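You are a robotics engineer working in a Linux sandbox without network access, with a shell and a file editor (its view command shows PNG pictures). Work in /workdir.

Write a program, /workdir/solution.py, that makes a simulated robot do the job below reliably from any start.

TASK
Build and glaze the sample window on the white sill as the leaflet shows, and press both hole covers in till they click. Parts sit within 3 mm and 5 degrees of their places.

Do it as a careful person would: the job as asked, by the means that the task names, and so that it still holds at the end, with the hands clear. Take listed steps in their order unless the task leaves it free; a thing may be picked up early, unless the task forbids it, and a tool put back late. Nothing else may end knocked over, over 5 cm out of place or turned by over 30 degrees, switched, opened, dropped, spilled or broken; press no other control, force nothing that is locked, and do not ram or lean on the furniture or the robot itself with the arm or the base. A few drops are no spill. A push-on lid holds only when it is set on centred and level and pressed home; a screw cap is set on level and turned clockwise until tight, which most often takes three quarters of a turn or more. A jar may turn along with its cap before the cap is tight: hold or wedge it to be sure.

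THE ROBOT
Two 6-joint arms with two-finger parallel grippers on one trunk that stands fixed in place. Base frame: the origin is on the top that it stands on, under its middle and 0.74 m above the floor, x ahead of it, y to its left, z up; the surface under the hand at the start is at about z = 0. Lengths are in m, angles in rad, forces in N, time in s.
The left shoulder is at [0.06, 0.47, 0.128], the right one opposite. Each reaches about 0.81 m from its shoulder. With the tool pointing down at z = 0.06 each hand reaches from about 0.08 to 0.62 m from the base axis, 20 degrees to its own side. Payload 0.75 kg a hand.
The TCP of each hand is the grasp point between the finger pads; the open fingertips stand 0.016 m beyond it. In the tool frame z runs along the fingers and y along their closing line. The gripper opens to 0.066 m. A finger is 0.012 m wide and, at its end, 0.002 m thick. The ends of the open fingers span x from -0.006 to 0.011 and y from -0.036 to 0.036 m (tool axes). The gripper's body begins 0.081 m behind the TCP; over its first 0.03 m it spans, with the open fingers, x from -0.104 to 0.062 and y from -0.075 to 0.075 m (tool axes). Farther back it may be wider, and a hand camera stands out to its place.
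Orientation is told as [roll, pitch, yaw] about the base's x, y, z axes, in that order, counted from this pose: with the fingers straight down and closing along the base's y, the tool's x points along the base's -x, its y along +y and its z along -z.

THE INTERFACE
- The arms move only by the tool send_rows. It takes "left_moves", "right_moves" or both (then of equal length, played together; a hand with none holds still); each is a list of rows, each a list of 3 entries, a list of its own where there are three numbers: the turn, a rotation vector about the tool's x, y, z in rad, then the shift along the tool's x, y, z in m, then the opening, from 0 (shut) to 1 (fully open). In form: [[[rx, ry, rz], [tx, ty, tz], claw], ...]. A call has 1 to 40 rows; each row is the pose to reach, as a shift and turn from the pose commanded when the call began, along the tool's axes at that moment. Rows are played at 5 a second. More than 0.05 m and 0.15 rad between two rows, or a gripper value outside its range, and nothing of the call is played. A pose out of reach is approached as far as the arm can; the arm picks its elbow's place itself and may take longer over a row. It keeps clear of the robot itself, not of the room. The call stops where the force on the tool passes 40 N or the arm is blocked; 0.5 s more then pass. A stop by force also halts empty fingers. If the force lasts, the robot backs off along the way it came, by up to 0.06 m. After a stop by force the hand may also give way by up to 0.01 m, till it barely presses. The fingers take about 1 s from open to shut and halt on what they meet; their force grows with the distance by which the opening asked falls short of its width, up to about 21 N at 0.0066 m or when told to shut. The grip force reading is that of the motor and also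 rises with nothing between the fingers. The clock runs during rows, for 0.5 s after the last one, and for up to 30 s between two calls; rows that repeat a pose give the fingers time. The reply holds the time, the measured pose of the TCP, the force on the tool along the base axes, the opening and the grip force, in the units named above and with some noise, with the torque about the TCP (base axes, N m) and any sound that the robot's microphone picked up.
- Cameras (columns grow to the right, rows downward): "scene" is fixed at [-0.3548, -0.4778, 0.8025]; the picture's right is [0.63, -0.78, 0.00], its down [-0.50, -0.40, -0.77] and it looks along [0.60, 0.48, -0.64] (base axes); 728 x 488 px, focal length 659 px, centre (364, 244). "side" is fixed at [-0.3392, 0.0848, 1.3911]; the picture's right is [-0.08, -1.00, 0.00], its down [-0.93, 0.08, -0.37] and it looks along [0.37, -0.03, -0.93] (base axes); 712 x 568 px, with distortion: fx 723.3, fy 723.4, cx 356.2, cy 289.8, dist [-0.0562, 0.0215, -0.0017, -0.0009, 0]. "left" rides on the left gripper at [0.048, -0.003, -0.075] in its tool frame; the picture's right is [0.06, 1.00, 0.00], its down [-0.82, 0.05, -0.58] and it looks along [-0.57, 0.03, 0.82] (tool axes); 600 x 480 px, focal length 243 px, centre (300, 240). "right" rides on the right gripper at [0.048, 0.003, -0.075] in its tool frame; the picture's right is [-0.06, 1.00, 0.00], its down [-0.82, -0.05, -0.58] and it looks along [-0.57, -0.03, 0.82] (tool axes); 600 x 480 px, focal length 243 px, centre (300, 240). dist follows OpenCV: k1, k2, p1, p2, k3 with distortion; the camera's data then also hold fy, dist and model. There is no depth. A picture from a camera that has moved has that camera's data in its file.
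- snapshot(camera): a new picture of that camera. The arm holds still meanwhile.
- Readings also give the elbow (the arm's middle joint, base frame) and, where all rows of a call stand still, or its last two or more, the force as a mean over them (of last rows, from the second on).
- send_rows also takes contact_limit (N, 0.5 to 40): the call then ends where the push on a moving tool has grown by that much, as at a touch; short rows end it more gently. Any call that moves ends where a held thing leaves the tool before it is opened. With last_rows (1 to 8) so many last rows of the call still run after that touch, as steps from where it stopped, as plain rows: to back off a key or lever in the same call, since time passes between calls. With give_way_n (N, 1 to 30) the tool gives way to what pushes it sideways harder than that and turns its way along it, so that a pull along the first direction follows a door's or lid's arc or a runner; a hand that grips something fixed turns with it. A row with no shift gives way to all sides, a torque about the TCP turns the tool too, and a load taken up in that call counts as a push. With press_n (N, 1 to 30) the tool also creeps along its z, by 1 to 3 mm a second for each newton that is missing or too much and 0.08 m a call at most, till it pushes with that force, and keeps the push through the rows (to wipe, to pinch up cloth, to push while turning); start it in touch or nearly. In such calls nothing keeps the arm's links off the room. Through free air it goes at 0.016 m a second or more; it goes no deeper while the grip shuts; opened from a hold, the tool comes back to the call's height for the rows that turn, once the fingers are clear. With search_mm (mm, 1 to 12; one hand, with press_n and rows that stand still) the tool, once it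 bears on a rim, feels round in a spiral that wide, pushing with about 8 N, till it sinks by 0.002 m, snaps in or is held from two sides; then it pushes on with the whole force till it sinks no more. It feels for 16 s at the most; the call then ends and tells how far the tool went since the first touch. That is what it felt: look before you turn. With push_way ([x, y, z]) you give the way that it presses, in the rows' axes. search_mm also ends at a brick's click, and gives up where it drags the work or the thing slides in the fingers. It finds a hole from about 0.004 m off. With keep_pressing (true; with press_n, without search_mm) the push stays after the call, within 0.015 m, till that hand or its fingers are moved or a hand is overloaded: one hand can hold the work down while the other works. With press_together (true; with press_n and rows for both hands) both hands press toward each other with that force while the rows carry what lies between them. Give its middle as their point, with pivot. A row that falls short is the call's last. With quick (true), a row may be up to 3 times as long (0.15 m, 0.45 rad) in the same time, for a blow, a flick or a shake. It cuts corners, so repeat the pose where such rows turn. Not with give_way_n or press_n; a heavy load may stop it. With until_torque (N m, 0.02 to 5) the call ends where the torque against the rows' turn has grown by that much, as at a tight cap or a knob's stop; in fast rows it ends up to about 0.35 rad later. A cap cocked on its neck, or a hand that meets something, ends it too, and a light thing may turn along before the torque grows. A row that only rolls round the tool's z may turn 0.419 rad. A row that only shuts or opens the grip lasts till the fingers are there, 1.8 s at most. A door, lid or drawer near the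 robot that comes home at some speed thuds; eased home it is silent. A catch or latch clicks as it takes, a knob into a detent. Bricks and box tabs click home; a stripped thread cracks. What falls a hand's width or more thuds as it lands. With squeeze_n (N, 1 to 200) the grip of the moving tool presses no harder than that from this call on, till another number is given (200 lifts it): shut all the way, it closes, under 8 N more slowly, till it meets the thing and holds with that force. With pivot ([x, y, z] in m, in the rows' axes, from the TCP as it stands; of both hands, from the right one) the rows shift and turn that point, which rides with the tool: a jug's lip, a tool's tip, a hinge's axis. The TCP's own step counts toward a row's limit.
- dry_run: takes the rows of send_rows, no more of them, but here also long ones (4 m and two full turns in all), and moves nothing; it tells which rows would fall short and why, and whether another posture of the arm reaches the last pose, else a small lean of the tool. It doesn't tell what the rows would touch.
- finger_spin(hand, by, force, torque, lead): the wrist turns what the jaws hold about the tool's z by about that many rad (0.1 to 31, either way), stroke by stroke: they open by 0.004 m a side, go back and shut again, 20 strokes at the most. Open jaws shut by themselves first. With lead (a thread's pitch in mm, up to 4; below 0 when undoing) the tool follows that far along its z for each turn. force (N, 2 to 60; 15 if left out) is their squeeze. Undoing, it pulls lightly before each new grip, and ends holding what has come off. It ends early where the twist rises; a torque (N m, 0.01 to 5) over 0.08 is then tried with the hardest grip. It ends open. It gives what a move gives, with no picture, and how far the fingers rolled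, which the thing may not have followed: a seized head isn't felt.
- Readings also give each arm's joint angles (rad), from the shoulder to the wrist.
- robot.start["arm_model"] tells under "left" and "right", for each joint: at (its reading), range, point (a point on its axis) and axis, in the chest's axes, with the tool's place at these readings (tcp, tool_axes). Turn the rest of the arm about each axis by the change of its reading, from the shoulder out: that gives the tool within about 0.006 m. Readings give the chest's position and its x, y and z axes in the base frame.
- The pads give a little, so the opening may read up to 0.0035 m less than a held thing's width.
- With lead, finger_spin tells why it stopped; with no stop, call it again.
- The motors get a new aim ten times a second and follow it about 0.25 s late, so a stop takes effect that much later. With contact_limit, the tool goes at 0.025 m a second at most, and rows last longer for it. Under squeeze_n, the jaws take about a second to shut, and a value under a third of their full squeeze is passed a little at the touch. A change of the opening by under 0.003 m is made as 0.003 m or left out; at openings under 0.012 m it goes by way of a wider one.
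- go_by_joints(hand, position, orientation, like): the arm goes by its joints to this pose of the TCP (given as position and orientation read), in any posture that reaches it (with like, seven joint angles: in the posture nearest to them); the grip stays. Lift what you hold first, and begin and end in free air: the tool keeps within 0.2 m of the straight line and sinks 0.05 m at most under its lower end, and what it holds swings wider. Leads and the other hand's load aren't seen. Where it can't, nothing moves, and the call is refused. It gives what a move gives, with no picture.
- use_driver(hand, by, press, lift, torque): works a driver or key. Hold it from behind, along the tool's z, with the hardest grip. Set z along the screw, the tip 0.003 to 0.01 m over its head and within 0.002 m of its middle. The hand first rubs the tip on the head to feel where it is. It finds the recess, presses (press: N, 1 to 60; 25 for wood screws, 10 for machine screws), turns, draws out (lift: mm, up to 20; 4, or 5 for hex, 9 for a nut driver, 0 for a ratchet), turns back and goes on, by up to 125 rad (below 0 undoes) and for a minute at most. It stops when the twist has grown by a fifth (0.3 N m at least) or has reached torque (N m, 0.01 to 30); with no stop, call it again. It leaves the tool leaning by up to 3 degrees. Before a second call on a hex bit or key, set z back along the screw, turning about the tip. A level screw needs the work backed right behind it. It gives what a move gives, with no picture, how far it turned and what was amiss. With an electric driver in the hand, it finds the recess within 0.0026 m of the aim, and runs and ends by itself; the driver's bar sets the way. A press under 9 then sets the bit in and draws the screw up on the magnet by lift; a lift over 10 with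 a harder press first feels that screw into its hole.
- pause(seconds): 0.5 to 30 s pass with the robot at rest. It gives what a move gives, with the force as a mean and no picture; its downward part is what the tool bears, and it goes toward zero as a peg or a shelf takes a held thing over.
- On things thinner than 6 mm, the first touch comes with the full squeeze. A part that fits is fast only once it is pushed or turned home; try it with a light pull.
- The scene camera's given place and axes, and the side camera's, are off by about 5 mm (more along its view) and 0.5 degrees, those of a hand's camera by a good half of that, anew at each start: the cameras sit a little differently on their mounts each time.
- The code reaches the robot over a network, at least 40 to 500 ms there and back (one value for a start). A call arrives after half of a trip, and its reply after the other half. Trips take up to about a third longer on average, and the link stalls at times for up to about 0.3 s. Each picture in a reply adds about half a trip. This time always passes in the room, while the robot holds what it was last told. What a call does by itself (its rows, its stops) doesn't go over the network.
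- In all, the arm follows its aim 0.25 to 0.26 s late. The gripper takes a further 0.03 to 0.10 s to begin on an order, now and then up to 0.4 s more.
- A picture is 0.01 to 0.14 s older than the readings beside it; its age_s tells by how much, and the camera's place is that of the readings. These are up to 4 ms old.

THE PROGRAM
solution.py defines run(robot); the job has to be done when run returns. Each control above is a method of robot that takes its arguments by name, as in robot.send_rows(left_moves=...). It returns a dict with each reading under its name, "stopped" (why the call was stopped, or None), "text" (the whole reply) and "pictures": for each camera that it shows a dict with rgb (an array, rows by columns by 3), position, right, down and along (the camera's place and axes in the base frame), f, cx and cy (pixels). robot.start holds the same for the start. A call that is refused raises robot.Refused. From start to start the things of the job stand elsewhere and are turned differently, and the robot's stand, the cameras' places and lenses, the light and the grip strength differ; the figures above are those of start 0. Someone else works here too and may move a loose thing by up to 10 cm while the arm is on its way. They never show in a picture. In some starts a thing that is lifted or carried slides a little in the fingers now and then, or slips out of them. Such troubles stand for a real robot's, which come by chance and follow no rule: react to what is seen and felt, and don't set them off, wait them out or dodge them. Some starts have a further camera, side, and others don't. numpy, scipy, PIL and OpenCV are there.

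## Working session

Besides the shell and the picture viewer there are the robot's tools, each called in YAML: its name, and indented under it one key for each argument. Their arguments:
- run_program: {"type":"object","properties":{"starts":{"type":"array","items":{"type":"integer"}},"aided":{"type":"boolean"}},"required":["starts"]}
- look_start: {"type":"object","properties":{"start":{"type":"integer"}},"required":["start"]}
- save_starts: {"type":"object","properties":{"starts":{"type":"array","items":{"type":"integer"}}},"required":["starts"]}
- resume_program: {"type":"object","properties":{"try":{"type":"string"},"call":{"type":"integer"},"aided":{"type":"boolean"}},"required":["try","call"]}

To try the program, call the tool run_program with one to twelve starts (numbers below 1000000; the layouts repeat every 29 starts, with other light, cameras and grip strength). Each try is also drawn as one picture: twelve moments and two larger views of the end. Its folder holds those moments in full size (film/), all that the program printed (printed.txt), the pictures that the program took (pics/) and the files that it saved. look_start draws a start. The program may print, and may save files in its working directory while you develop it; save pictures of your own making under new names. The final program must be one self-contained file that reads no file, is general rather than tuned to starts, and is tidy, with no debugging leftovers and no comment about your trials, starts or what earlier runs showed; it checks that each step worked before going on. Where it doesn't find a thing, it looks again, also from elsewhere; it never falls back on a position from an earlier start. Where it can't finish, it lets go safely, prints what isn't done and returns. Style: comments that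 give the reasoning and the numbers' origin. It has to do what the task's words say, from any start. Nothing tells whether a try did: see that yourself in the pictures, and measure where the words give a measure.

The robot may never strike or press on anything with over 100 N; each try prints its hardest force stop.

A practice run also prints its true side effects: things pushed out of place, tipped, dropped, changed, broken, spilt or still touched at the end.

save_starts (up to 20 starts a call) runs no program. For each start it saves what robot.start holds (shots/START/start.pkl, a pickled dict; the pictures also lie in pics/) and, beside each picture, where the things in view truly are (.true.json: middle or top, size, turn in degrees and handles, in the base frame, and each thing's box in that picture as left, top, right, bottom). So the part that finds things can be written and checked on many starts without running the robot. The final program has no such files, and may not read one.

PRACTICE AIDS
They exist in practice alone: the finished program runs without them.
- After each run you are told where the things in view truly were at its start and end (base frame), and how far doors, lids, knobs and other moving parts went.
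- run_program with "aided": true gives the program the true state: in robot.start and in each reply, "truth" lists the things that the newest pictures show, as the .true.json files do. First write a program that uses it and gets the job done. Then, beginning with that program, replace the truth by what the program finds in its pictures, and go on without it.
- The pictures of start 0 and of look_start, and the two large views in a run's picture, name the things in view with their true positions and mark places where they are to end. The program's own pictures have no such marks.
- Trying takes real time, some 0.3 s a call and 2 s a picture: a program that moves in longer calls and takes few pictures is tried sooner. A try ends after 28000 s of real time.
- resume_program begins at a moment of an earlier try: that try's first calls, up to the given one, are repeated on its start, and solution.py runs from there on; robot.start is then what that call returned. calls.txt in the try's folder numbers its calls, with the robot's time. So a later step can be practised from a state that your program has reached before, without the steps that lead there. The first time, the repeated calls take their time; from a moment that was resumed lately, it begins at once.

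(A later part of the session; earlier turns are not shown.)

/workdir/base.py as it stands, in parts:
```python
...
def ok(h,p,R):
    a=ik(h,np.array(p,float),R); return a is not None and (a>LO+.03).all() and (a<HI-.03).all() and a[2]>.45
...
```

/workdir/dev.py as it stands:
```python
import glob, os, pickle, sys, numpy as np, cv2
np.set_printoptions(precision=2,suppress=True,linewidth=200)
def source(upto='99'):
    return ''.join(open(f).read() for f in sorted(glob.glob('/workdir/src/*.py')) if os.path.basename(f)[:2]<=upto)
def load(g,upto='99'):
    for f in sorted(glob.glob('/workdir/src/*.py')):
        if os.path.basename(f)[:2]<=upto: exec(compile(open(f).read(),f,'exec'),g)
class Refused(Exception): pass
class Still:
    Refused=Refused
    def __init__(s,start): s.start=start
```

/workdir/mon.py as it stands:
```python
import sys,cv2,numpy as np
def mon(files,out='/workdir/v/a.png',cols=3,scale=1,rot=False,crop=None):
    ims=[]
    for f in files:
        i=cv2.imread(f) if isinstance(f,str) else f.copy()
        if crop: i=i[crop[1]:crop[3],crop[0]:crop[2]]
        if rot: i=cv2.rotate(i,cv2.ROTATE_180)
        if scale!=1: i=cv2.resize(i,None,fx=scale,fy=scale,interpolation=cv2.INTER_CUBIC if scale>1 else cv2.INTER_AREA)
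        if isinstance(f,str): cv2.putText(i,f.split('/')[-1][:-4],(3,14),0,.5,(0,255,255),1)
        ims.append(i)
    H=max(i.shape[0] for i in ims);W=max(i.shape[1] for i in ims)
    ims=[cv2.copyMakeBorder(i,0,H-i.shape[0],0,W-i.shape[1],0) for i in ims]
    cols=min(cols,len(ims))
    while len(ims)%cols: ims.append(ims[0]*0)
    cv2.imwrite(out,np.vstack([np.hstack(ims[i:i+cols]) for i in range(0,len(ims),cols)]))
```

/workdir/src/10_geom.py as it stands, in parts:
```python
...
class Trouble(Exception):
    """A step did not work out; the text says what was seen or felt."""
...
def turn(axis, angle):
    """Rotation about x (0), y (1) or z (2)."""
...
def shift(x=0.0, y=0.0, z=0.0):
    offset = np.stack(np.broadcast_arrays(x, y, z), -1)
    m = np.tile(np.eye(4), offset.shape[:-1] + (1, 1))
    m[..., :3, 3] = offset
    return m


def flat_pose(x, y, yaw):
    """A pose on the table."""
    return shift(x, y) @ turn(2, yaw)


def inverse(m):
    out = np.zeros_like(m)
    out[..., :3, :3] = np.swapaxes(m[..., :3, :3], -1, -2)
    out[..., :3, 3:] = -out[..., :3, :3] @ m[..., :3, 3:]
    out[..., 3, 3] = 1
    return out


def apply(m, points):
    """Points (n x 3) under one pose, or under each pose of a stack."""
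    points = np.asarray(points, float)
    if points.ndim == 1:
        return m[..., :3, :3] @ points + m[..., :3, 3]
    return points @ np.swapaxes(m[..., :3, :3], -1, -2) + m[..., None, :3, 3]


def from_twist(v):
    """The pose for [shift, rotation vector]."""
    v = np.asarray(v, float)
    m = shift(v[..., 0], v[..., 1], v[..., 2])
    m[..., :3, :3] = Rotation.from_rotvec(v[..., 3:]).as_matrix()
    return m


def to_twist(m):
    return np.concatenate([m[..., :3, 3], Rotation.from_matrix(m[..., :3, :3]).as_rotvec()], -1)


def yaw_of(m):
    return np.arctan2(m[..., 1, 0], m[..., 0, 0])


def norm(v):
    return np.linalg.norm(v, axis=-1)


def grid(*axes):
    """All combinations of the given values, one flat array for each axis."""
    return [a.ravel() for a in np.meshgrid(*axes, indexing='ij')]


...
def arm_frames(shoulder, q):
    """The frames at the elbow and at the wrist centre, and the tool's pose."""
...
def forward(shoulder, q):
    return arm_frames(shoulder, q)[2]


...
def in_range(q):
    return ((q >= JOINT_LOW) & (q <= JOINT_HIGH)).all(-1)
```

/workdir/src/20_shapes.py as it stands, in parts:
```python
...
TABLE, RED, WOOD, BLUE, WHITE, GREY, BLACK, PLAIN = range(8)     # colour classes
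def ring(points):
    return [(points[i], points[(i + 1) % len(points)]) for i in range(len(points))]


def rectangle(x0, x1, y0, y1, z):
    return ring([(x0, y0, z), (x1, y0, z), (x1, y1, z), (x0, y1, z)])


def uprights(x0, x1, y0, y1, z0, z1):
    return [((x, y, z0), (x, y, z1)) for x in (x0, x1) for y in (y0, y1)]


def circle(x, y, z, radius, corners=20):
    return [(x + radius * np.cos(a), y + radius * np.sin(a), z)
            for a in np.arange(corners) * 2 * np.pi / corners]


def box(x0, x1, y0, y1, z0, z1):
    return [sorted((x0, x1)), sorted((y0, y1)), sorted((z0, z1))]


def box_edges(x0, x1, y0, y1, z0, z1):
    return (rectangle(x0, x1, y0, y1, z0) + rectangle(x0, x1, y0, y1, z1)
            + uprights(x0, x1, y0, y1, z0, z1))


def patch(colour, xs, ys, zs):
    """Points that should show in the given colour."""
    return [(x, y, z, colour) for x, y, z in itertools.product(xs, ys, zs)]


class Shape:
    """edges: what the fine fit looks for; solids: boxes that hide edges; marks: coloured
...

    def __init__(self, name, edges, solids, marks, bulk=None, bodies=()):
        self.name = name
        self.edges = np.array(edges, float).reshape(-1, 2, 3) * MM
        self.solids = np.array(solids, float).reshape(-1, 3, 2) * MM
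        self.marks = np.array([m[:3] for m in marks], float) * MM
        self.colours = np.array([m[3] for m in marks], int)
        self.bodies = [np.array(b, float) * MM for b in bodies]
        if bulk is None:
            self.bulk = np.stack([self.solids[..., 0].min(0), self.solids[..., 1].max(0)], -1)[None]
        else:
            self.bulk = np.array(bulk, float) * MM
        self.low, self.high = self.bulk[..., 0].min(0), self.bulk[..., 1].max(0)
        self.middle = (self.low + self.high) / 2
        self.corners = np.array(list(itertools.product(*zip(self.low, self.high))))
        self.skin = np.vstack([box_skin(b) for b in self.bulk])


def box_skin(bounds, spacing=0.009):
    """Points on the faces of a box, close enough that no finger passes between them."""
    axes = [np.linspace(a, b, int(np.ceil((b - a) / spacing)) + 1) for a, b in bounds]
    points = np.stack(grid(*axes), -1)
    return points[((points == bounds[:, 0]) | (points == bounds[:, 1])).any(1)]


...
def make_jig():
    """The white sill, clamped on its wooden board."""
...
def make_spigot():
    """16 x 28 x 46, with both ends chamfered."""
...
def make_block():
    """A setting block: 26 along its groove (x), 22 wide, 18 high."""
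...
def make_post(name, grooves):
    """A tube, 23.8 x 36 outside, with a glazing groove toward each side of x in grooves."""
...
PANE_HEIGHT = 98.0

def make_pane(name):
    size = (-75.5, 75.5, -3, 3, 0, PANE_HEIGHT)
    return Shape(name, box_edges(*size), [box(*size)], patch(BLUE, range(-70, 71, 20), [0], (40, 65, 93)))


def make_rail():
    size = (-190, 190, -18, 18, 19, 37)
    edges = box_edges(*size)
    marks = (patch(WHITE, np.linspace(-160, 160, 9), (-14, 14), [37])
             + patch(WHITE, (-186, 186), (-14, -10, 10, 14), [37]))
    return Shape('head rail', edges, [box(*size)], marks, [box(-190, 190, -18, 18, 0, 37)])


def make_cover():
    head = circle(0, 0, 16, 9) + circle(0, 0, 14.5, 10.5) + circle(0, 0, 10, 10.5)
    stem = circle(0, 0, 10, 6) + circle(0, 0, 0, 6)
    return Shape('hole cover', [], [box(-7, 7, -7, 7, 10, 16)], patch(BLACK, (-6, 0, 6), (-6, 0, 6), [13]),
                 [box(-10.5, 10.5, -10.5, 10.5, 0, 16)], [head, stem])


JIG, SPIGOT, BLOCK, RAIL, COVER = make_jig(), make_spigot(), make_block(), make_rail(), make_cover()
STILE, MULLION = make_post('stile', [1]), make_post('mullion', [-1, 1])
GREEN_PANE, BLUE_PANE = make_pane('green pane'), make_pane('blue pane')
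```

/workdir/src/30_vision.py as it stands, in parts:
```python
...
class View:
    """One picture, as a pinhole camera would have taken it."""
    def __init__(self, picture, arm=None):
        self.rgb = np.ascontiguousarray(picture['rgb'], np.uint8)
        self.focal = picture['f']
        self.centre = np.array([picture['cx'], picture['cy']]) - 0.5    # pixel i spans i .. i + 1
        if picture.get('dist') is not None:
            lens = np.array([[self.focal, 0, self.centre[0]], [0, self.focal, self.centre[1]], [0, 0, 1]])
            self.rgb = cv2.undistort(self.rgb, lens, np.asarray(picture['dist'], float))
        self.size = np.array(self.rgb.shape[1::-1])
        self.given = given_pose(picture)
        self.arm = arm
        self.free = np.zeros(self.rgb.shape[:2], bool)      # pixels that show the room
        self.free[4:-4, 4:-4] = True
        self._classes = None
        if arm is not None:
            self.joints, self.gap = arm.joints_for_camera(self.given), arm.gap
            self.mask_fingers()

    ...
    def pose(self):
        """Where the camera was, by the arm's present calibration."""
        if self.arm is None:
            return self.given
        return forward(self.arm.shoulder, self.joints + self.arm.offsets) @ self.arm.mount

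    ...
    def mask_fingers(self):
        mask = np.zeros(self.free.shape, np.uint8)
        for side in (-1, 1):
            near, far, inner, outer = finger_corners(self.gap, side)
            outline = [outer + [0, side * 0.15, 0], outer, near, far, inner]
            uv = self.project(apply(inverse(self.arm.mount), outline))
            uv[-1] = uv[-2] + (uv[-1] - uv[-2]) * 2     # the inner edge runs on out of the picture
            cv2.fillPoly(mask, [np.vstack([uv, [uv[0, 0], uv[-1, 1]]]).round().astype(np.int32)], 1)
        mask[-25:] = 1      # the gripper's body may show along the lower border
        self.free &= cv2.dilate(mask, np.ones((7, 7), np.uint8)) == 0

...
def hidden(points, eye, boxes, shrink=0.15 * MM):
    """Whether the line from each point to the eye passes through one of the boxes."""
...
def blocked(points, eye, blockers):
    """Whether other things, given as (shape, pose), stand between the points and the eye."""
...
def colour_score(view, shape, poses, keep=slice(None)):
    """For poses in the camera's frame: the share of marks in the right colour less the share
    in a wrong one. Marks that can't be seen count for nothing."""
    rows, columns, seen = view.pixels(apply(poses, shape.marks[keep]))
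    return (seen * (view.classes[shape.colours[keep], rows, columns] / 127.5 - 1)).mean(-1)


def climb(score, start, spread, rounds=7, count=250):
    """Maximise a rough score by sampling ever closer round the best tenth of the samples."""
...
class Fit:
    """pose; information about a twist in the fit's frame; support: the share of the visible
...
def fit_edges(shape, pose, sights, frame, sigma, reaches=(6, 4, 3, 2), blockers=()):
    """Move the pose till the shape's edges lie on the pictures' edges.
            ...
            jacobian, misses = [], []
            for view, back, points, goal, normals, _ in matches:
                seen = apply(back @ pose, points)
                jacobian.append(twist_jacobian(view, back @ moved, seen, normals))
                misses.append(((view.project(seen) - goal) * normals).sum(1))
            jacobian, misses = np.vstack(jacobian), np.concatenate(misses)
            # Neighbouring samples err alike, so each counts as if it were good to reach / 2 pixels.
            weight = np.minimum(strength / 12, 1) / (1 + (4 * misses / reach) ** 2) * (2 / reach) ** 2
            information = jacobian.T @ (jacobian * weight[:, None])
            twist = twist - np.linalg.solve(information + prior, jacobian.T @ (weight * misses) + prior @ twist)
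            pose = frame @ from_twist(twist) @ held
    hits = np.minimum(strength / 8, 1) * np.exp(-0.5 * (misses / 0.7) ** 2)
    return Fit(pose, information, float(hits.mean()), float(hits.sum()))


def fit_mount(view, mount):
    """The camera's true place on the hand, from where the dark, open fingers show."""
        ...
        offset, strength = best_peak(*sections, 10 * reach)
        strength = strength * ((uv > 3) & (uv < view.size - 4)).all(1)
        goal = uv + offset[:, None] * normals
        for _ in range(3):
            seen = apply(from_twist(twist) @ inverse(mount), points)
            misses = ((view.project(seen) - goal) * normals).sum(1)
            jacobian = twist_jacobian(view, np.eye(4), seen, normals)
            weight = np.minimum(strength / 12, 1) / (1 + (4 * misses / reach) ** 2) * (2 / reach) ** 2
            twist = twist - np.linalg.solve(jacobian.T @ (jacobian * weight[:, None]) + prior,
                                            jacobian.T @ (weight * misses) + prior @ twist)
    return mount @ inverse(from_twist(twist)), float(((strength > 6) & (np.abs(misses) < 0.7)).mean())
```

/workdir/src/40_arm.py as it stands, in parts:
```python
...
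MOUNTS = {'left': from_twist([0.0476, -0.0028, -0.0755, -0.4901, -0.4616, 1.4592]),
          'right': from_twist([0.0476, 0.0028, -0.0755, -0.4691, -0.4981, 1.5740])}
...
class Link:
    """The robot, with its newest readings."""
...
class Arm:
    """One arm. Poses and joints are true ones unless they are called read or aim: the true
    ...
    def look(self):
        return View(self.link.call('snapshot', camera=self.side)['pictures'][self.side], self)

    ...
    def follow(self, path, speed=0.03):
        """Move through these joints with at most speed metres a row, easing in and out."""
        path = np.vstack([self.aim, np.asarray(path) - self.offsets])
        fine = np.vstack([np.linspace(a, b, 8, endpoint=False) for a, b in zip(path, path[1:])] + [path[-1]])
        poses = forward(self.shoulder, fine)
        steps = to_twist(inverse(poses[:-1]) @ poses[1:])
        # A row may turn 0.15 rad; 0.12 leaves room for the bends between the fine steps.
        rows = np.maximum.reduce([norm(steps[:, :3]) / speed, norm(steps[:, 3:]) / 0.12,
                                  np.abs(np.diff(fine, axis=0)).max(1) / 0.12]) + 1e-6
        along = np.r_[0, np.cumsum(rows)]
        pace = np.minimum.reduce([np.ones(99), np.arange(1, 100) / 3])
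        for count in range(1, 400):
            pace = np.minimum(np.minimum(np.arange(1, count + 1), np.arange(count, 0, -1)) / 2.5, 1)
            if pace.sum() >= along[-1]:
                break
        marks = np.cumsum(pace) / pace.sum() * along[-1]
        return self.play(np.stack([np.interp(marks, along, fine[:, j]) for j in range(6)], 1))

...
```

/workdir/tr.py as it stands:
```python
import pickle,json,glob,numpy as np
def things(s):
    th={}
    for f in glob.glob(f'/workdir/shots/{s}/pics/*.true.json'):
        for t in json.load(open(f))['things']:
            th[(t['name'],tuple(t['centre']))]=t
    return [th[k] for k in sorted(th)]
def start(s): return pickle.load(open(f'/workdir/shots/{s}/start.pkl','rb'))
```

View /workdir/v/a.png

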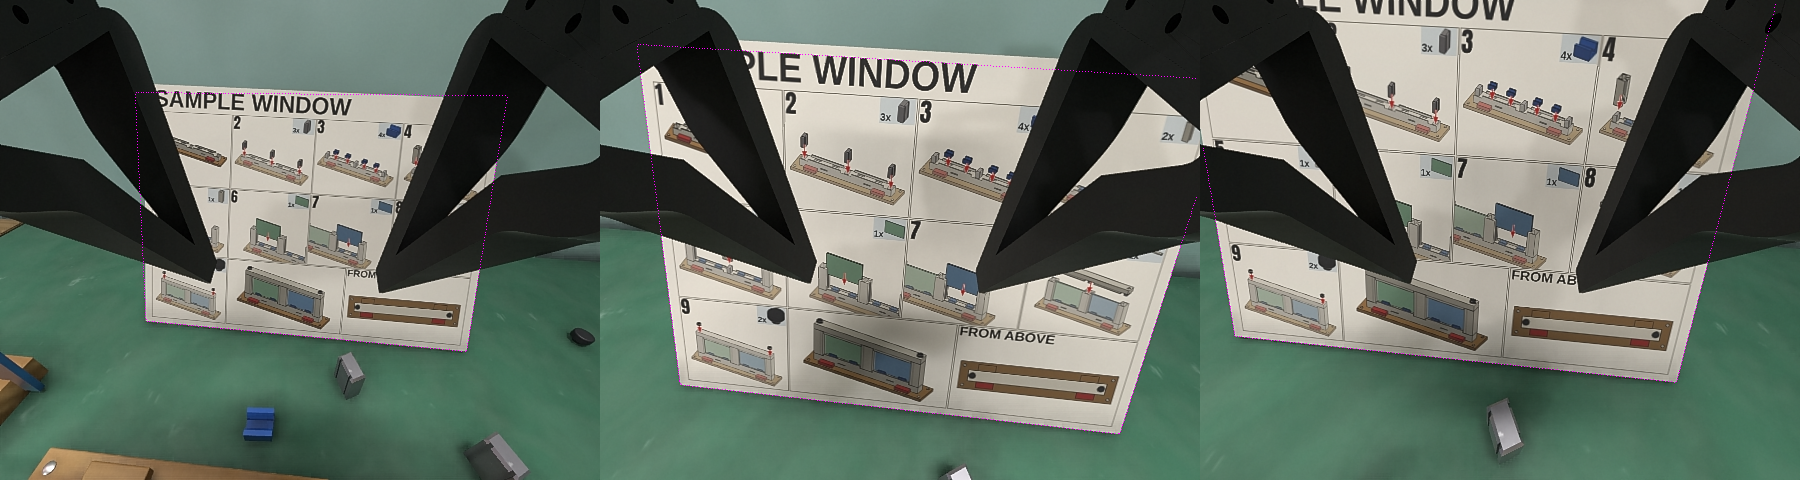

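```bash
cd /workdir; python - <<'E'
p='src/20_shapes.py'; s=open(p).read()
a=s.index('def make_pane'); 
s=s[:a]+'''def make_pane(name):
    size = (-75.4, 75.4, -2.75, 2.75, 0, PANE_HEIGHT)
    return Shape(name, box_edges(*size), [box(*size)], patch(BLUE, range(-70, 71, 20), [0], (40, 65, 93)))


RAIL_TOP, RAIL_SHOULDER, HOLE_X = 37.0, 15.0, 178.0


def make_rail():
    size = (-190, 190, -18, 18, RAIL_SHOULDER, RAIL_TOP)
    edges = rectangle(*size[:4], RAIL_TOP) + uprights(*size)
    for end in (-1, 1):
        edges += ring(circle(end * HOLE_X, 0, RAIL_TOP, 6.35, 12))
        edges.append(((end * 190, -18, RAIL_SHOULDER), (end * 190, 18, RAIL_SHOULDER)))
    marks = (patch(WHITE, np.linspace(-160, 160, 9), (-14, 14), [RAIL_TOP])
             + patch(WHITE, (-186, 186), (-14, -10, 10, 14), [RAIL_TOP]))
    return Shape('head rail', edges, [box(*size)], marks, [box(-190, 190, -18, 18, 0, RAIL_TOP)])


def make_cover():
    head = circle(0, 0, 16, 9) + circle(0, 0, 14.5, 10.5) + circle(0, 0, 10, 10.5)
    stem = circle(0, 0, 10, 6) + circle(0, 0, 0, 6)
    return Shape('hole cover', [], [box(-7, 7, -7, 7, 10, 16)], patch(BLACK, (-6, 0, 6), (-6, 0, 6), [13]),
                 [box(-10.5, 10.5, -10.5, 10.5, 0, 16)], [head, stem])


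RACK_SLOT_X, RACK_FLOOR = 30.0, 6.0


def make_rack():
    """The wooden block whose two slots run along y."""
    size = (-50, 50, -60, 60, 0, 30)
    marks = (patch(WOOD, (-45, -15, 0, 15, 45), (-55, -20, 20, 55), [30])
             + patch(TABLE, (-58, 58), (-50, 0, 50), [0]) + patch(TABLE, (-15, 0, 15), (-68, 68), [0]))
    return Shape('rack', box_edges(*size), [box(*size)], marks)


def make_leaflet():
    """A card, 420 wide and 265 high, that leans back by 30 degrees from its foot at x = 0."""
    lean = np.tan(30 * DEG)
    edges = ring([(0, -210, 2), (0, 210, 2), (265 * lean, 210, 265), (265 * lean, -210, 265)])
    marks = patch(TABLE, [-8], range(-200, 201, 40), [0])
    for z in (6, 50, 100, 150, 200, 255):
        marks += patch(PLAIN, [z * lean], (-203, -120, -40, 40, 120, 203), [z])
    steps = [box(z * lean, 193, -210, 210, z, z + 13.25) for z in np.arange(20) * 13.25]
    return Shape('leaflet', edges, [box(160, 193, -210, 210, 0, 3)], marks, steps, spacing=0.03)


def make_stand():
    """The robot's own trunk and the feet of its arms, in the base frame."""
    bulk = [box(-55, 55, -40, 40, 0, 90), box(-40, 40, -55, 55, 0, 90)]
    bulk += [box(-0.3 * z - 45, -0.3 * z + 40, -40, 40, z, z + 70) for z in range(90, 500, 70)]
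    for y in (-470, 470):
        bulk += [box(-140, 160, y - 50, y + 50, 0, 15), box(-20, 130, y - 100, y + 100, 0, 15),
                 box(-130, 120, y - 60, y + 60, 0, 160)]
    return Shape('trunk', [], bulk, [], bulk, spacing=0.02)


JIG, SPIGOT, BLOCK, RAIL, COVER = make_jig(), make_spigot(), make_block(), make_rail(), make_cover()
STILE, MULLION = make_post('stile', [1]), make_post('mullion', [-1, 1])
GREEN_PANE, BLUE_PANE = make_pane('green pane'), make_pane('blue pane')
RACK, LEAFLET, STAND = make_rack(), make_leaflet(), make_stand()
'''
s=s.replace("bulk=None, bodies=()):","bulk=None, bodies=(), spacing=0.009):").replace("box_skin(b) for b","box_skin(b, spacing) for b").replace("def box_skin(bounds, spacing=0.009):","def box_skin(bounds, spacing):")
open(p,'w').write(s)
p='src/30_vision.py'; s=open(p).read()
s=s.replace("""            twist = twist - np.linalg.solve(jacobian.T @ (jacobian * weight[:, None]) + prior,
                                            jacobian.T @ (weight * misses) + prior @ twist)
    return mount @ inverse(from_twist(twist)), float(((strength > 6) & (np.abs(misses) < 0.7)).mean())
""","""            information = jacobian.T @ (jacobian * weight[:, None])
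            twist = twist - np.linalg.solve(information + prior, jacobian.T @ (weight * misses) + prior @ twist)
    hits = (strength > 6) & (np.abs(misses) < 0.7)
    return Fit(mount @ inverse(from_twist(twist)), information / 10 + prior, hits.mean(), hits.sum())
""")
open(p,'w').write(s)
E
cat > src/50_room.py <<'E'


# ---------------------------------------------------------------------------
# What stands where, and how the hands get past it
# ---------------------------------------------------------------------------

# Boxes round a finger in the tool frame, y counted outward from its pad.
FINGER_BOXES = np.array([box(-6, 11, 0, 3, 10, 17), box(-9, 13, 0, 8, 0, 10), box(-13, 15, 0, 14, -12, 0),
                         box(-17, 17, 1, 20, -25, -12), box(-28, 27, 3, 36, -55, -25),
                         box(-38, 38, 5, 45, -81, -55)]) * MM
# The gripper's body as the robot's description gives it, the camera, and the wrist behind them.
BODY_BOXES = np.array([box(-104, 62, 0, 75, -111, -81), box(25, 72, 0, 25, -115, -66),
                       box(-70, 60, 0, 60, -235, -111)]) * MM
TRAVEL_FLOOR = 0.125        # over the tallest loose part, which someone may have moved unseen
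SIGHT = np.array([-0.21, 0, 0.978])     # from the camera, the middle of what the fingers leave free


def hand_boxes(gap):
    """The half of the hand at y > 0; the other half mirrors it."""
    return np.vstack([FINGER_BOXES + np.array([0, gap / 2, 0])[:, None], BODY_BOXES])


def box_corners(boxes):
    return np.array([corner for b in boxes for corner in itertools.product(*b)])


def box_distance(points, boxes):
    """For stacks of points (.. x n x 3): the least distance to the boxes, below 0 inside."""
    least = np.full(points.shape[:-2], np.inf)
    if points.shape[-2]:
        for bounds in boxes:
            out = np.abs(points - bounds.mean(1)) - (bounds[:, 1] - bounds[:, 0]) / 2
            least = np.minimum(least, (norm(np.maximum(out, 0)) + np.minimum(out.max(-1), 0)).min(-1))
    return least


def near_points(points, centres, radius):
    """Those points that lie within the box round the centres, widened by radius."""
    centres = centres.reshape(-1, 3)
    return points[((points > centres.min(0) - radius) & (points < centres.max(0) + radius)).all(1)]


def hand_clearance(tools, gap, points):
    """For a stack of tool poses: how far the hand is from the points."""
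    out = np.empty(len(tools))
    for first in range(0, len(tools), 8):
        some = tools[first:first + 8]
        local = apply(inverse(some), near_points(points, apply(some, [-0.015, 0, -0.11]), 0.17))
        local[..., 1] = np.abs(local[..., 1])
        out[first:first + 8] = box_distance(local, hand_boxes(gap))
    return out


def hand_height(tools, gap):
    """The height of the hand's lowest corner."""
    corners = box_corners(hand_boxes(gap))
    return apply(tools, np.vstack([corners, corners * [1, -1, 1]]))[..., 2].min(-1)


def part_clearance(shape, poses, points):
    """For a stack of a part's poses: how far it is from the points."""
    points = near_points(points, apply(poses, shape.corners), 0.04)
    return box_distance(apply(inverse(poses), points), shape.bulk)


class Thing:
    """A shape at a pose (None while it is not known)."""

    def __init__(self, shape, pose=None, fixed=False):
        self.shape, self.pose, self.fixed = shape, pose, fixed
        self.in_hand = None     # its pose in the tool's frame, while it is held


class Room:
    def __init__(self, robot):
        self.link = Link(robot)
        self.arms = [Arm(self.link, 'left'), Arm(self.link, 'right')]
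        self.things = [Thing(STAND, np.eye(4), fixed=True)]

    def other(self, arm):
        return self.arms[arm is self.arms[0]]

    def blockers(self, *but):
        return [(t.shape, t.pose) for t in self.things
                if t.pose is not None and t.in_hand is None and t not in but]

    def obstacles(self, *but):
        return np.vstack([apply(pose, shape.skin) for shape, pose in self.blockers(*but)])

    def arm_points(self, arm):
        """Points on an arm's hand, on what it holds and on its forearm."""
        elbow, _, tool = arm_frames(arm.shoulder, arm.joints())
        half = np.vstack([box_skin(b, 0.025) for b in hand_boxes(arm.gap)])
        forearm = box_skin(np.array(box(-40, 40, -40, 40, -40, 300)) * MM, 0.03)
        points = [apply(tool, half), apply(tool, half * [1, -1, 1]),
                  apply(elbow @ turn(1, arm.joints()[2]), forearm)]
        if arm.holding:
            points.append(apply(tool @ arm.holding.in_hand, arm.holding.shape.skin))
        return np.vstack(points)

    def lowest(self, arm, tools):
        """The height of the lowest corner of the hand and of what it holds."""
        height = hand_height(tools, arm.opening)
        if arm.holding:
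            held = apply(tools @ arm.holding.in_hand, arm.holding.shape.corners)
            height = np.minimum(height, held[..., 2].min(-1))
        return height

    def clearance(self, arm, joints, points):
        """For a stack of joint angles: the least room round the hand, its load and the forearm."""
        elbows, wrists, tools = arm_frames(arm.shoulder, joints)
        room = np.minimum(hand_clearance(tools, max(arm.gap, arm.opening), points), self.lowest(arm, tools))
        tall = points[points[:, 2] > min(wrists[:, 2, 3].min(), elbows[:, 2, 3].min()) - 0.07][::3]
        tall = tall[norm(tall[:, :2] - arm.shoulder[:2]) > 0.21]     # not the arm's own foot
        forearm = np.array([box(-35, 35, -35, 35, -300, 0)]) * MM
        room = np.minimum(room, box_distance(apply(inverse(wrists), tall), forearm))
        if arm.holding:
            room = np.minimum(room, part_clearance(arm.holding.shape, tools @ arm.holding.in_hand, points))
        return room

    def rise(self, arm, q, floor):
        """Joints that take the hand straight up till nothing of it is under floor; where the
        arm is too short for that, it draws in toward its shoulder."""
        tool, path = forward(arm.shoulder, q), [q]
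        climb_by = floor - self.lowest(arm, tool)
        for up in np.linspace(0, climb_by, int(max(climb_by, 0) / 0.025 + 1.9))[1:]:
            wrist = apply(shift(z=up) @ tool, [0, 0, -HAND_LENGTH]) - arm.shoulder
            spare = np.sqrt(max(0.588 ** 2 - wrist[2] ** 2, 0.01)) / norm(wrist[:2])
            q = arm.solve(shift(*(wrist[:2] * min(spare - 1, 0)), up) @ tool)
            if not np.isnan(q).any():
                path.append(np.clip(q, JOINT_LOW, JOINT_HIGH))
        return path

    def routes(self, arm, start, goal):
        """Ways from start to goal, the shorter ones first."""
        ends = forward(arm.shoulder, np.array([start, goal]))
        if norm(ends[0, :2, 3] - ends[1, :2, 3]) < 0.09 or self.lowest(arm, ends).min() > TRAVEL_FLOOR:
            yield [start, goal]
        for drawn_in in (False, True):
            for floor in TRAVEL_FLOOR + np.array([0.005, 0.04, 0.075, 0.11, 0.16]):
                up, down = self.rise(arm, start, floor), self.rise(arm, goal, floor)[::-1]
                if not drawn_in:
                    yield up + down
                    continue
                # Shoulder and elbow of a posture 0.35 m out and high over everything.
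                for share in (0.5, 0.0, 1.0):
                    a, b = up[-1].copy(), down[0].copy()
                    a[1:5] = b[1:5] = [-0.15, 1.35, 0, 1.94]
                    if share != 0.5:
                        a[5] = b[5] = a[5] * share + b[5] * (1 - share)
                    yield up + [a, b] + down

    def route(self, arm, goal, margin=0.018):
        """The first route that keeps its margin, which shrinks toward ends that are tight."""
        points = np.vstack([self.obstacles(), self.arm_points(self.other(arm))])
        start = arm.joints()
        tight = self.clearance(arm, np.array([start, goal]), points)
        for vias in self.routes(arm, start, goal):
            path = np.vstack([np.linspace(a, b, int(np.abs(b - a).max() / 0.04) + 2)
                              for a, b in zip(vias, vias[1:])])
            gone = np.r_[0, np.cumsum(np.abs(np.diff(path, axis=0)).max(1))] * 0.4
            needed = np.minimum(np.minimum(tight[0] + 0.15 * gone, tight[1] + 0.15 * (gone[-1] - gone)) - 0.003,
                                margin)
            if (self.clearance(arm, path, points) >= needed).all():
                return vias[1:]
        return None

    def travel(self, arm, goal):
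        """Take the hand to these joint angles."""
        route = self.route(arm, goal)
        if route is None:
            raise Trouble(f'no free way for the {arm.side} hand')
        stopped = arm.follow(route)
        if stopped:
            raise Trouble(stopped)

    def park(self, arm):
        """Out of the other arm's way, high over its own side of the table."""
        side = np.sign(arm.shoulder[1])
        goal = arm.solve(shift(0.34, side * 0.45, 0.29) @ TOOL_DOWN)
        if np.abs(arm.joints() - goal)[:3].max() > 0.1:
            self.travel(arm, goal)

    def viewpoints(self, arm, target, distance, yaw=None, pitch=0.0, but=()):
        """Joint angles from which the camera sees target, the best first. The hand leans
        away from its shoulder as far as it must to reach."""
        out = np.append(target[:2] - arm.shoulder[:2], 0)
        out /= norm(out)
        yaws, leans = grid(np.arange(-180, 180, 15) * DEG, np.arange(0, 61, 10) * DEG)
        tools = (from_twist(np.outer(leans, [0, 0, 0, out[1], -out[0], 0]))
                 @ turn(2, yaws) @ turn(1, pitch) @ TOOL_DOWN)
        tools[:, :3, 3] = target - tools[:, :3, :3] @ (arm.mount[:3, 3] + distance * SIGHT)
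        joints = arm.solve(tools)
        if yaw is None:
            cost = 0.15 * np.abs(joints - arm.joints()).sum(1)
        else:
            cost = np.abs((yaws - yaw + np.pi) % (2 * np.pi) - np.pi)
        cost = cost + 1.5 * leans + 2 * np.maximum(0.7 - joints[:, 2], 0)
        points = np.vstack([self.obstacles(), self.arm_points(self.other(arm))])
        blockers = self.blockers(*but)
        for i in sorted(np.flatnonzero(in_range(joints)), key=lambda k: cost[k]):
            eye = apply(tools[i], arm.mount[:3, 3])
            if (not blocked(target[None], eye, blockers)[0]
                    and self.clearance(arm, joints[i:i + 1], points)[0] > 0.022):
                yield joints[i]

    def look_at(self, arm, target, distance, floor=0.0, **wishes):
        """A picture of target from that distance, or None if the hand can't get there."""
        views = (q for q in self.viewpoints(arm, np.asarray(target, float), distance, **wishes)
                 if self.lowest(arm, forward(arm.shoulder, q)) > floor)
        for q in itertools.islice(views, 4):
            if self.route(arm, q) is not None:
                self.travel(arm, q)
                return arm.look()
        return None
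E
cat > src/60_calib.py <<'E'


# ---------------------------------------------------------------------------
# Calibration: the clamped sill is the gauge for both arms
# ---------------------------------------------------------------------------

# How far the true joints may be off the read ones (rad): 2 to 6 degrees at the tool in all.
OFFSET_SIGMA = np.array([0.015, 0.012, 0.015, 0.035, 0.035, 0.05])
# What no calibration explains: the play of the joints, seen 0.12 m before the camera.
PLAY_SIGMA = np.array([0.3 * MM] * 3 + [0.002] * 3)


def flat_search(views, shape, xs, ys, yaws, spread):
    """The pose on the table that fits the colours best, and its mean score."""
    backs = [inverse(view.pose) for view in views]

    def score(tries):
        poses = flat_pose(*tries.T)
        return sum(colour_score(view, shape, back @ poses) for view, back in zip(views, backs)) / len(views)

    tries = np.stack(grid(xs, ys, yaws), 1)
    scores = np.concatenate([score(part) for part in np.array_split(tries, len(tries) // 2000 + 1)])
    best, merit = climb(score, tries[scores.argmax()], spread, rounds=5, count=150)
    return flat_pose(*best), merit


def twist_carrier(pose):
    """Takes a twist about pose into the frame in which pose is given."""
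    out = np.zeros((6, 6))
    out[:3, :3] = out[3:, 3:] = pose[:3, :3]
    out[:3, 3:] = np.cross(pose[:3, 3], pose[:3, :3].T).T
    return out


class Calibration:
    """Finds the sill's pose, each arm's joint offsets and each camera's mount together."""

    def __init__(self, arms, jig):
        self.arms, self.jig = arms, jig
        self.first_guess = jig.pose
        self.fingers = {}           # side: the mount as the fingers show it
        self.sightings = []         # arm, read joints, the sill's pose in the camera, weights

    def see_fingers(self, view):
        fit, side = fit_mount(view, MOUNTS[view.arm.side]), view.arm.side
        if side not in self.fingers or fit.support > self.fingers[side].support + 0.02:
            self.fingers[side] = fit
            view.arm.mount = fit.pose
            view.mask_fingers()

    def see_sill(self, view, blockers=()):
        """Add a picture of the sill; tells whether it could be used."""
        arm, jig = view.arm, self.jig.pose
        known = sum(sighting[0] is arm for sighting in self.sightings)
        camera = view.pose
        if known < 3:
            # The arm may still be degrees off: bring the colours to fit first.
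            keep = ~hidden(JIG.marks, apply(inverse(jig), camera[:3, 3]), JIG.solids)

            def cameras(tries):
                return (shift(*tries[:, 6:].T) @ forward(arm.shoulder, view.joints + arm.offsets + tries[:, :6])
                        @ arm.mount)

            best, _ = climb(lambda tries: colour_score(view, JIG, inverse(cameras(tries)) @ jig, keep),
                            np.zeros(9), np.r_[OFFSET_SIGMA, 0.01, 0.01, 0.002], rounds=12, count=400)
            camera = cameras(best[None])[0]
        fits = [fit_edges(JIG, jig, [(view, camera)], jig, [0.01] * 3 + [0.05] * 3, reaches, blockers)
                for reaches in ((12, 9, 7, 5, 3, 2, 2), (6, 5, 4, 3, 2, 2))]
        fit = max(fits, key=lambda f: f.found)
        if fit.support < 0.45 or fit.found < 100:
            return False
        carrier = twist_carrier(inverse(jig) @ camera @ shift(z=0.12))
        spread = 4 * np.linalg.inv(fit.information + np.eye(6)) + carrier @ np.diag(PLAY_SIGMA ** 2) @ carrier.T
        self.sightings.append((arm, view.joints, inverse(camera) @ fit.pose,
                               np.linalg.inv(np.linalg.cholesky(spread))))
        self.solve()
        return True

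    def misses(self, x):
        """The weighted misses of all sightings (a row each) and of what was known before."""
        jig = self.first_guess @ shift(*x[:3]) @ turn(2, x[3])
        before = [x[:4] / [0.02, 0.02, 0.0005, 0.05]]
        rows = []
        for arm, (offsets, twist) in zip(self.arms, x[4:].reshape(2, 2, 6)):
            fingers = self.fingers[arm.side]
            before += [offsets / OFFSET_SIGMA, twist @ np.linalg.cholesky(fingers.information)]
            own = [sighting[1:] for sighting in self.sightings if sighting[0] is arm]
            if own:
                joints, seen, weights = map(np.array, zip(*own))
                cameras = forward(arm.shoulder, joints + offsets) @ fingers.pose @ from_twist(twist)
                rows.append(np.einsum('nij,nj->ni', weights, to_twist(inverse(jig) @ cameras @ seen)))
        return np.vstack(rows), np.concatenate(before)

    def solve(self):
        x, trust = np.zeros(28), 1.0
        for step in range(6):
            def flat(at):
                rows, before = self.misses(at)
                return np.r_[(rows * trust).ravel(), before]

            here = flat(x)
            jacobian = np.array([(flat(x + 1e-6 * e) - here) / 1e-6 for e in np.eye(len(x))]).T
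            x = x - np.linalg.lstsq(jacobian, here, rcond=None)[0]
            if step:    # a sighting that is far off the rest was a false fit
                trust = 1 / np.sqrt(1 + (norm(self.misses(x)[0])[:, None] / 5) ** 4)
        self.jig.pose = self.first_guess @ shift(*x[:3]) @ turn(2, x[3])
        for arm, (offsets, twist) in zip(self.arms, x[4:].reshape(2, 2, 6)):
            arm.offsets, arm.mount = offsets, self.fingers[arm.side].pose @ from_twist(twist)
        self.worst = norm(self.misses(x)[0])
E
python - <<'E'
p='/workdir/src/30_vision.py'; s=open(p).read()
s=s.replace("""        self.free = np.zeros(self.rgb.shape[:2], bool)      # pixels that show the room
        self.free[4:-4, 4:-4] = True
""","""        self.free = np.pad(np.ones(self.size[::-1] - 8, bool), 4)       # pixels that show the room
""")
s=s.replace("mask = np.zeros(self.free.shape, np.uint8)","mask = np.pad(np.zeros(self.size[::-1] - 8, np.uint8), 4, constant_values=1)")
s=s.replace("self.free &= cv2.dilate(mask, np.ones((7, 7), np.uint8)) == 0","self.free = cv2.dilate(mask, np.ones((7, 7), np.uint8)) == 0")
s=s.replace("mask = np.pad(np.zeros(self.size[::-1] - 8, np.uint8), 4, constant_values=1)","mask = np.pad(np.zeros(self.size[::-1] - 2, np.uint8), 1, constant_values=1)")
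open(p,'w').write(s)
p='/workdir/src/40_arm.py'; s=open(p).read()
s=s.replace("        pace = np.minimum.reduce([np.ones(99), np.arange(1, 100) / 3])\n","")
open(p,'w').write(s)
E
cat >> dev.py <<'E'
def draw(g,view,camera,shape,pose,im=None,sc=1,col=(255,0,255),blockers=()):
    if im is None: im=cv2.resize(view.rgb[...,::-1],None,fx=sc,fy=sc,interpolation=cv2.INTER_CUBIC)
    _,uv,_=g['edge_samples'](view,camera,shape,pose,blockers,spacing=2.5/sc); q=((uv+.5)*sc-.5).round().astype(int); im[q[:,1],q[:,0]]=col
    return im
E
cat > t3.py <<'E'
import dev; dev.load(globals())
import tr,time
from mon import mon
ims=[]
for s in range(29):
    R=Room(dev.Still(tr.start(s))); P=R.link.readings['pictures']; th={t['name']:t for t in tr.things(s)}
    t=time.time()
    hv=[View(P[a.side],a) for a in R.arms]; sv=[View(P['scene'])]
    J,m=flat_search(sv+hv,JIG,np.arange(.16,.46,.008),np.arange(-.25,.25,.012),np.arange(-3,4)*.1,[.005,.008,.05])
    Lf,ml=flat_search(sv+hv,LEAFLET,np.arange(.33,.65,.01),np.arange(-.3,.3,.02),np.arange(-4,5)*.08,[.008,.015,.05])
    g=th['green tinted pane']['centre']; l=th['leaflet']; lt=flat_pose(*l['centre'][:2],(l['yaw']+90)*DEG)@shift(-.0965)
    cal=Calibration(R.arms,Thing(JIG,J)); ok=[]
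    for v in hv: cal.see_fingers(v)
    for v in hv: ok.append(cal.see_sill(v))
    print(s,'%.2f'%m,(J[:2,3]-g[:2]+[.031,.345])*1e3,'%.1f'%(yaw_of(J)/DEG),'leaf %.2f'%ml,to_twist(inverse(lt)@Lf)[[0,1,5]]*1e3,ok,(cal.jig.pose[:2,3]-g[:2]+[.031,.345])*1e3,'%.1fs'%(time.time()-t))
    if s<12:
        for v in hv[s%2:][:1]: ims.append(dev.draw(globals(),v,v.pose,JIG,cal.jig.pose))
mon(ims,cols=4,rot=True,scale=.8)
E
python t3.py
```

```text
0 0.51 [4.34 0.73] -1.2 leaf 0.62 [  4.14  -9.25 -34.96] [True, True] [1.39 0.45] 0.7s
1 0.30 [-1.52  3.04] -1.8 leaf 0.44 [-15.98  15.94  80.29] [True, True] [ 6.17 -5.11] 0.7s
2 0.22 [  7.64 -13.03] 0.1 leaf 0.48 [12.62 -3.36  0.57] [True, True] [-7.55 -3.5 ] 0.7s
3 0.15 [8.32 8.6 ] 0.6 leaf 0.51 [-21.91  29.49  80.66] [True, True] [ 0.2  -5.62] 0.7s
4 0.16 [-15.01  14.75] -2.7 leaf 0.59 [-18.59  -1.31  11.19] [True, True] [7.47 0.09] 0.7s
5 0.48 [0.69 0.79] 0.7 leaf 0.56 [-0.89  8.85  0.06] [True, True] [2.04 0.15] 0.7s
6 0.13 [-2.07 -9.18] -0.3 leaf 0.49 [  6.71  -1.67 -35.76] [True, True] [4.97 2.86] 0.7s
7 0.41 [3.72 4.  ] 0.8 leaf 0.49 [ 7.89 -0.96 42.02] [True, True] [-2.48  1.32] 0.7s
8 0.36 [ -8.62 -10.82] 2.9 leaf 0.50 [-10.23 -25.78  76.76] [True, True] [4.92 7.69] 0.6s
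9 0.24 [-3.79 -6.76] 0.7 leaf 0.40 [ -46.26  -20.03 -256.4 ] [True, True] [-8.05  5.74] 0.7s
10 0.13 [5.48 9.59] -1.8 leaf 0.50 [ 14.02  13.68 -32.93] [True, True] [ 6.92 -1.23] 0.7s
11 0.41 [0.26 8.15] -0.2 leaf 0.52 [-0.55 -0.07 -9.06] [True, True] [0.25 0.21] 0.7s
12 0.22 [ 3.58 -8.21] 2.3 leaf 0.52 [-14.86 -18.64   1.07] [True, True] [ 3.36 -0.79] 0.7s
13 0.33 [-5.41 -0.21] -0.2 leaf 0.48 [ -6.16   0.19 -11.04] [True, True] [3.19 1.1 ] 0.7s
14 0.50 [-0.31  8.34] 1.1 leaf 0.50 [ 1.31  2.68 -2.23] [True, True] [ 3.22 -1.86] 0.8s
15 0.32 [ 3.5  -6.87] 2.6 leaf 0.60 [  8.16 -16.38  33.01] [True, True] [-1.72  3.91] 0.7s
16 0.13 [-6.84  1.42] -2.0 leaf 0.49 [ -3.12  10.45 -22.43] [True, True] [ 2.82 -4.81] 0.7s
17 0.46 [ 7.75 -6.43] -1.8 leaf 0.64 [  5.51 -11.94 -13.96] [True, True] [ 1.72 -3.02] 0.7s
18 0.31 [-3.45 -2.11] 2.6 leaf 0.58 [ -4.29 -13.18  21.84] [True, True] [ 4.88 -1.49] 0.7s
19 0.42 [ 0.45 10.16] 0.4 leaf 0.52 [ 3.77 -2.29  3.17] [True, False] [ 5.85 -0.79] 0.6s
20 0.32 [1.24 0.1 ] -0.4 leaf 0.45 [-0.02 -5.65 -9.89] [True, True] [0.03 0.26] 0.7s
21 0.30 [ -5.31 -14.36] 1.0 leaf 0.46 [-17.47  -8.07  93.57] [True, True] [1.09 3.34] 0.8s
22 0.44 [-0.66 -0.94] -0.0 leaf 0.58 [-8.42 -1.73 28.39] [True, True] [4.61 0.06] 0.7s
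23 0.08 [ 8.16 10.04] 0.7 leaf 0.46 [ 2.87 -4.71  3.65] [True, True] [1.77 3.14] 0.7s
24 0.32 [-7.9  -5.45] 0.2 leaf 0.53 [-6.7  -1.71 16.  ] [True, True] [3.77 0.58] 0.7s
25 0.16 [-3.28  1.46] 5.2 leaf 0.41 [-32.2  -11.81 -61.41] [True, False] [12.65  9.32] 0.6s
26 0.40 [-2.87 -2.23] -1.1 leaf 0.52 [ -1.    -3.89 -11.45] [True, True] [ 3.41 -3.22] 0.7s
27 0.30 [12.06 -3.38] -0.7 leaf 0.52 [ -1.75  -4.61 -33.88] [True, True] [38.47 -2.84] 0.6s
28 0.30 [ 9.53 -1.81] -0.4 leaf 0.54 [7.46 5.97 8.47] [True, True] [1.37 2.5 ] 0.7s
```

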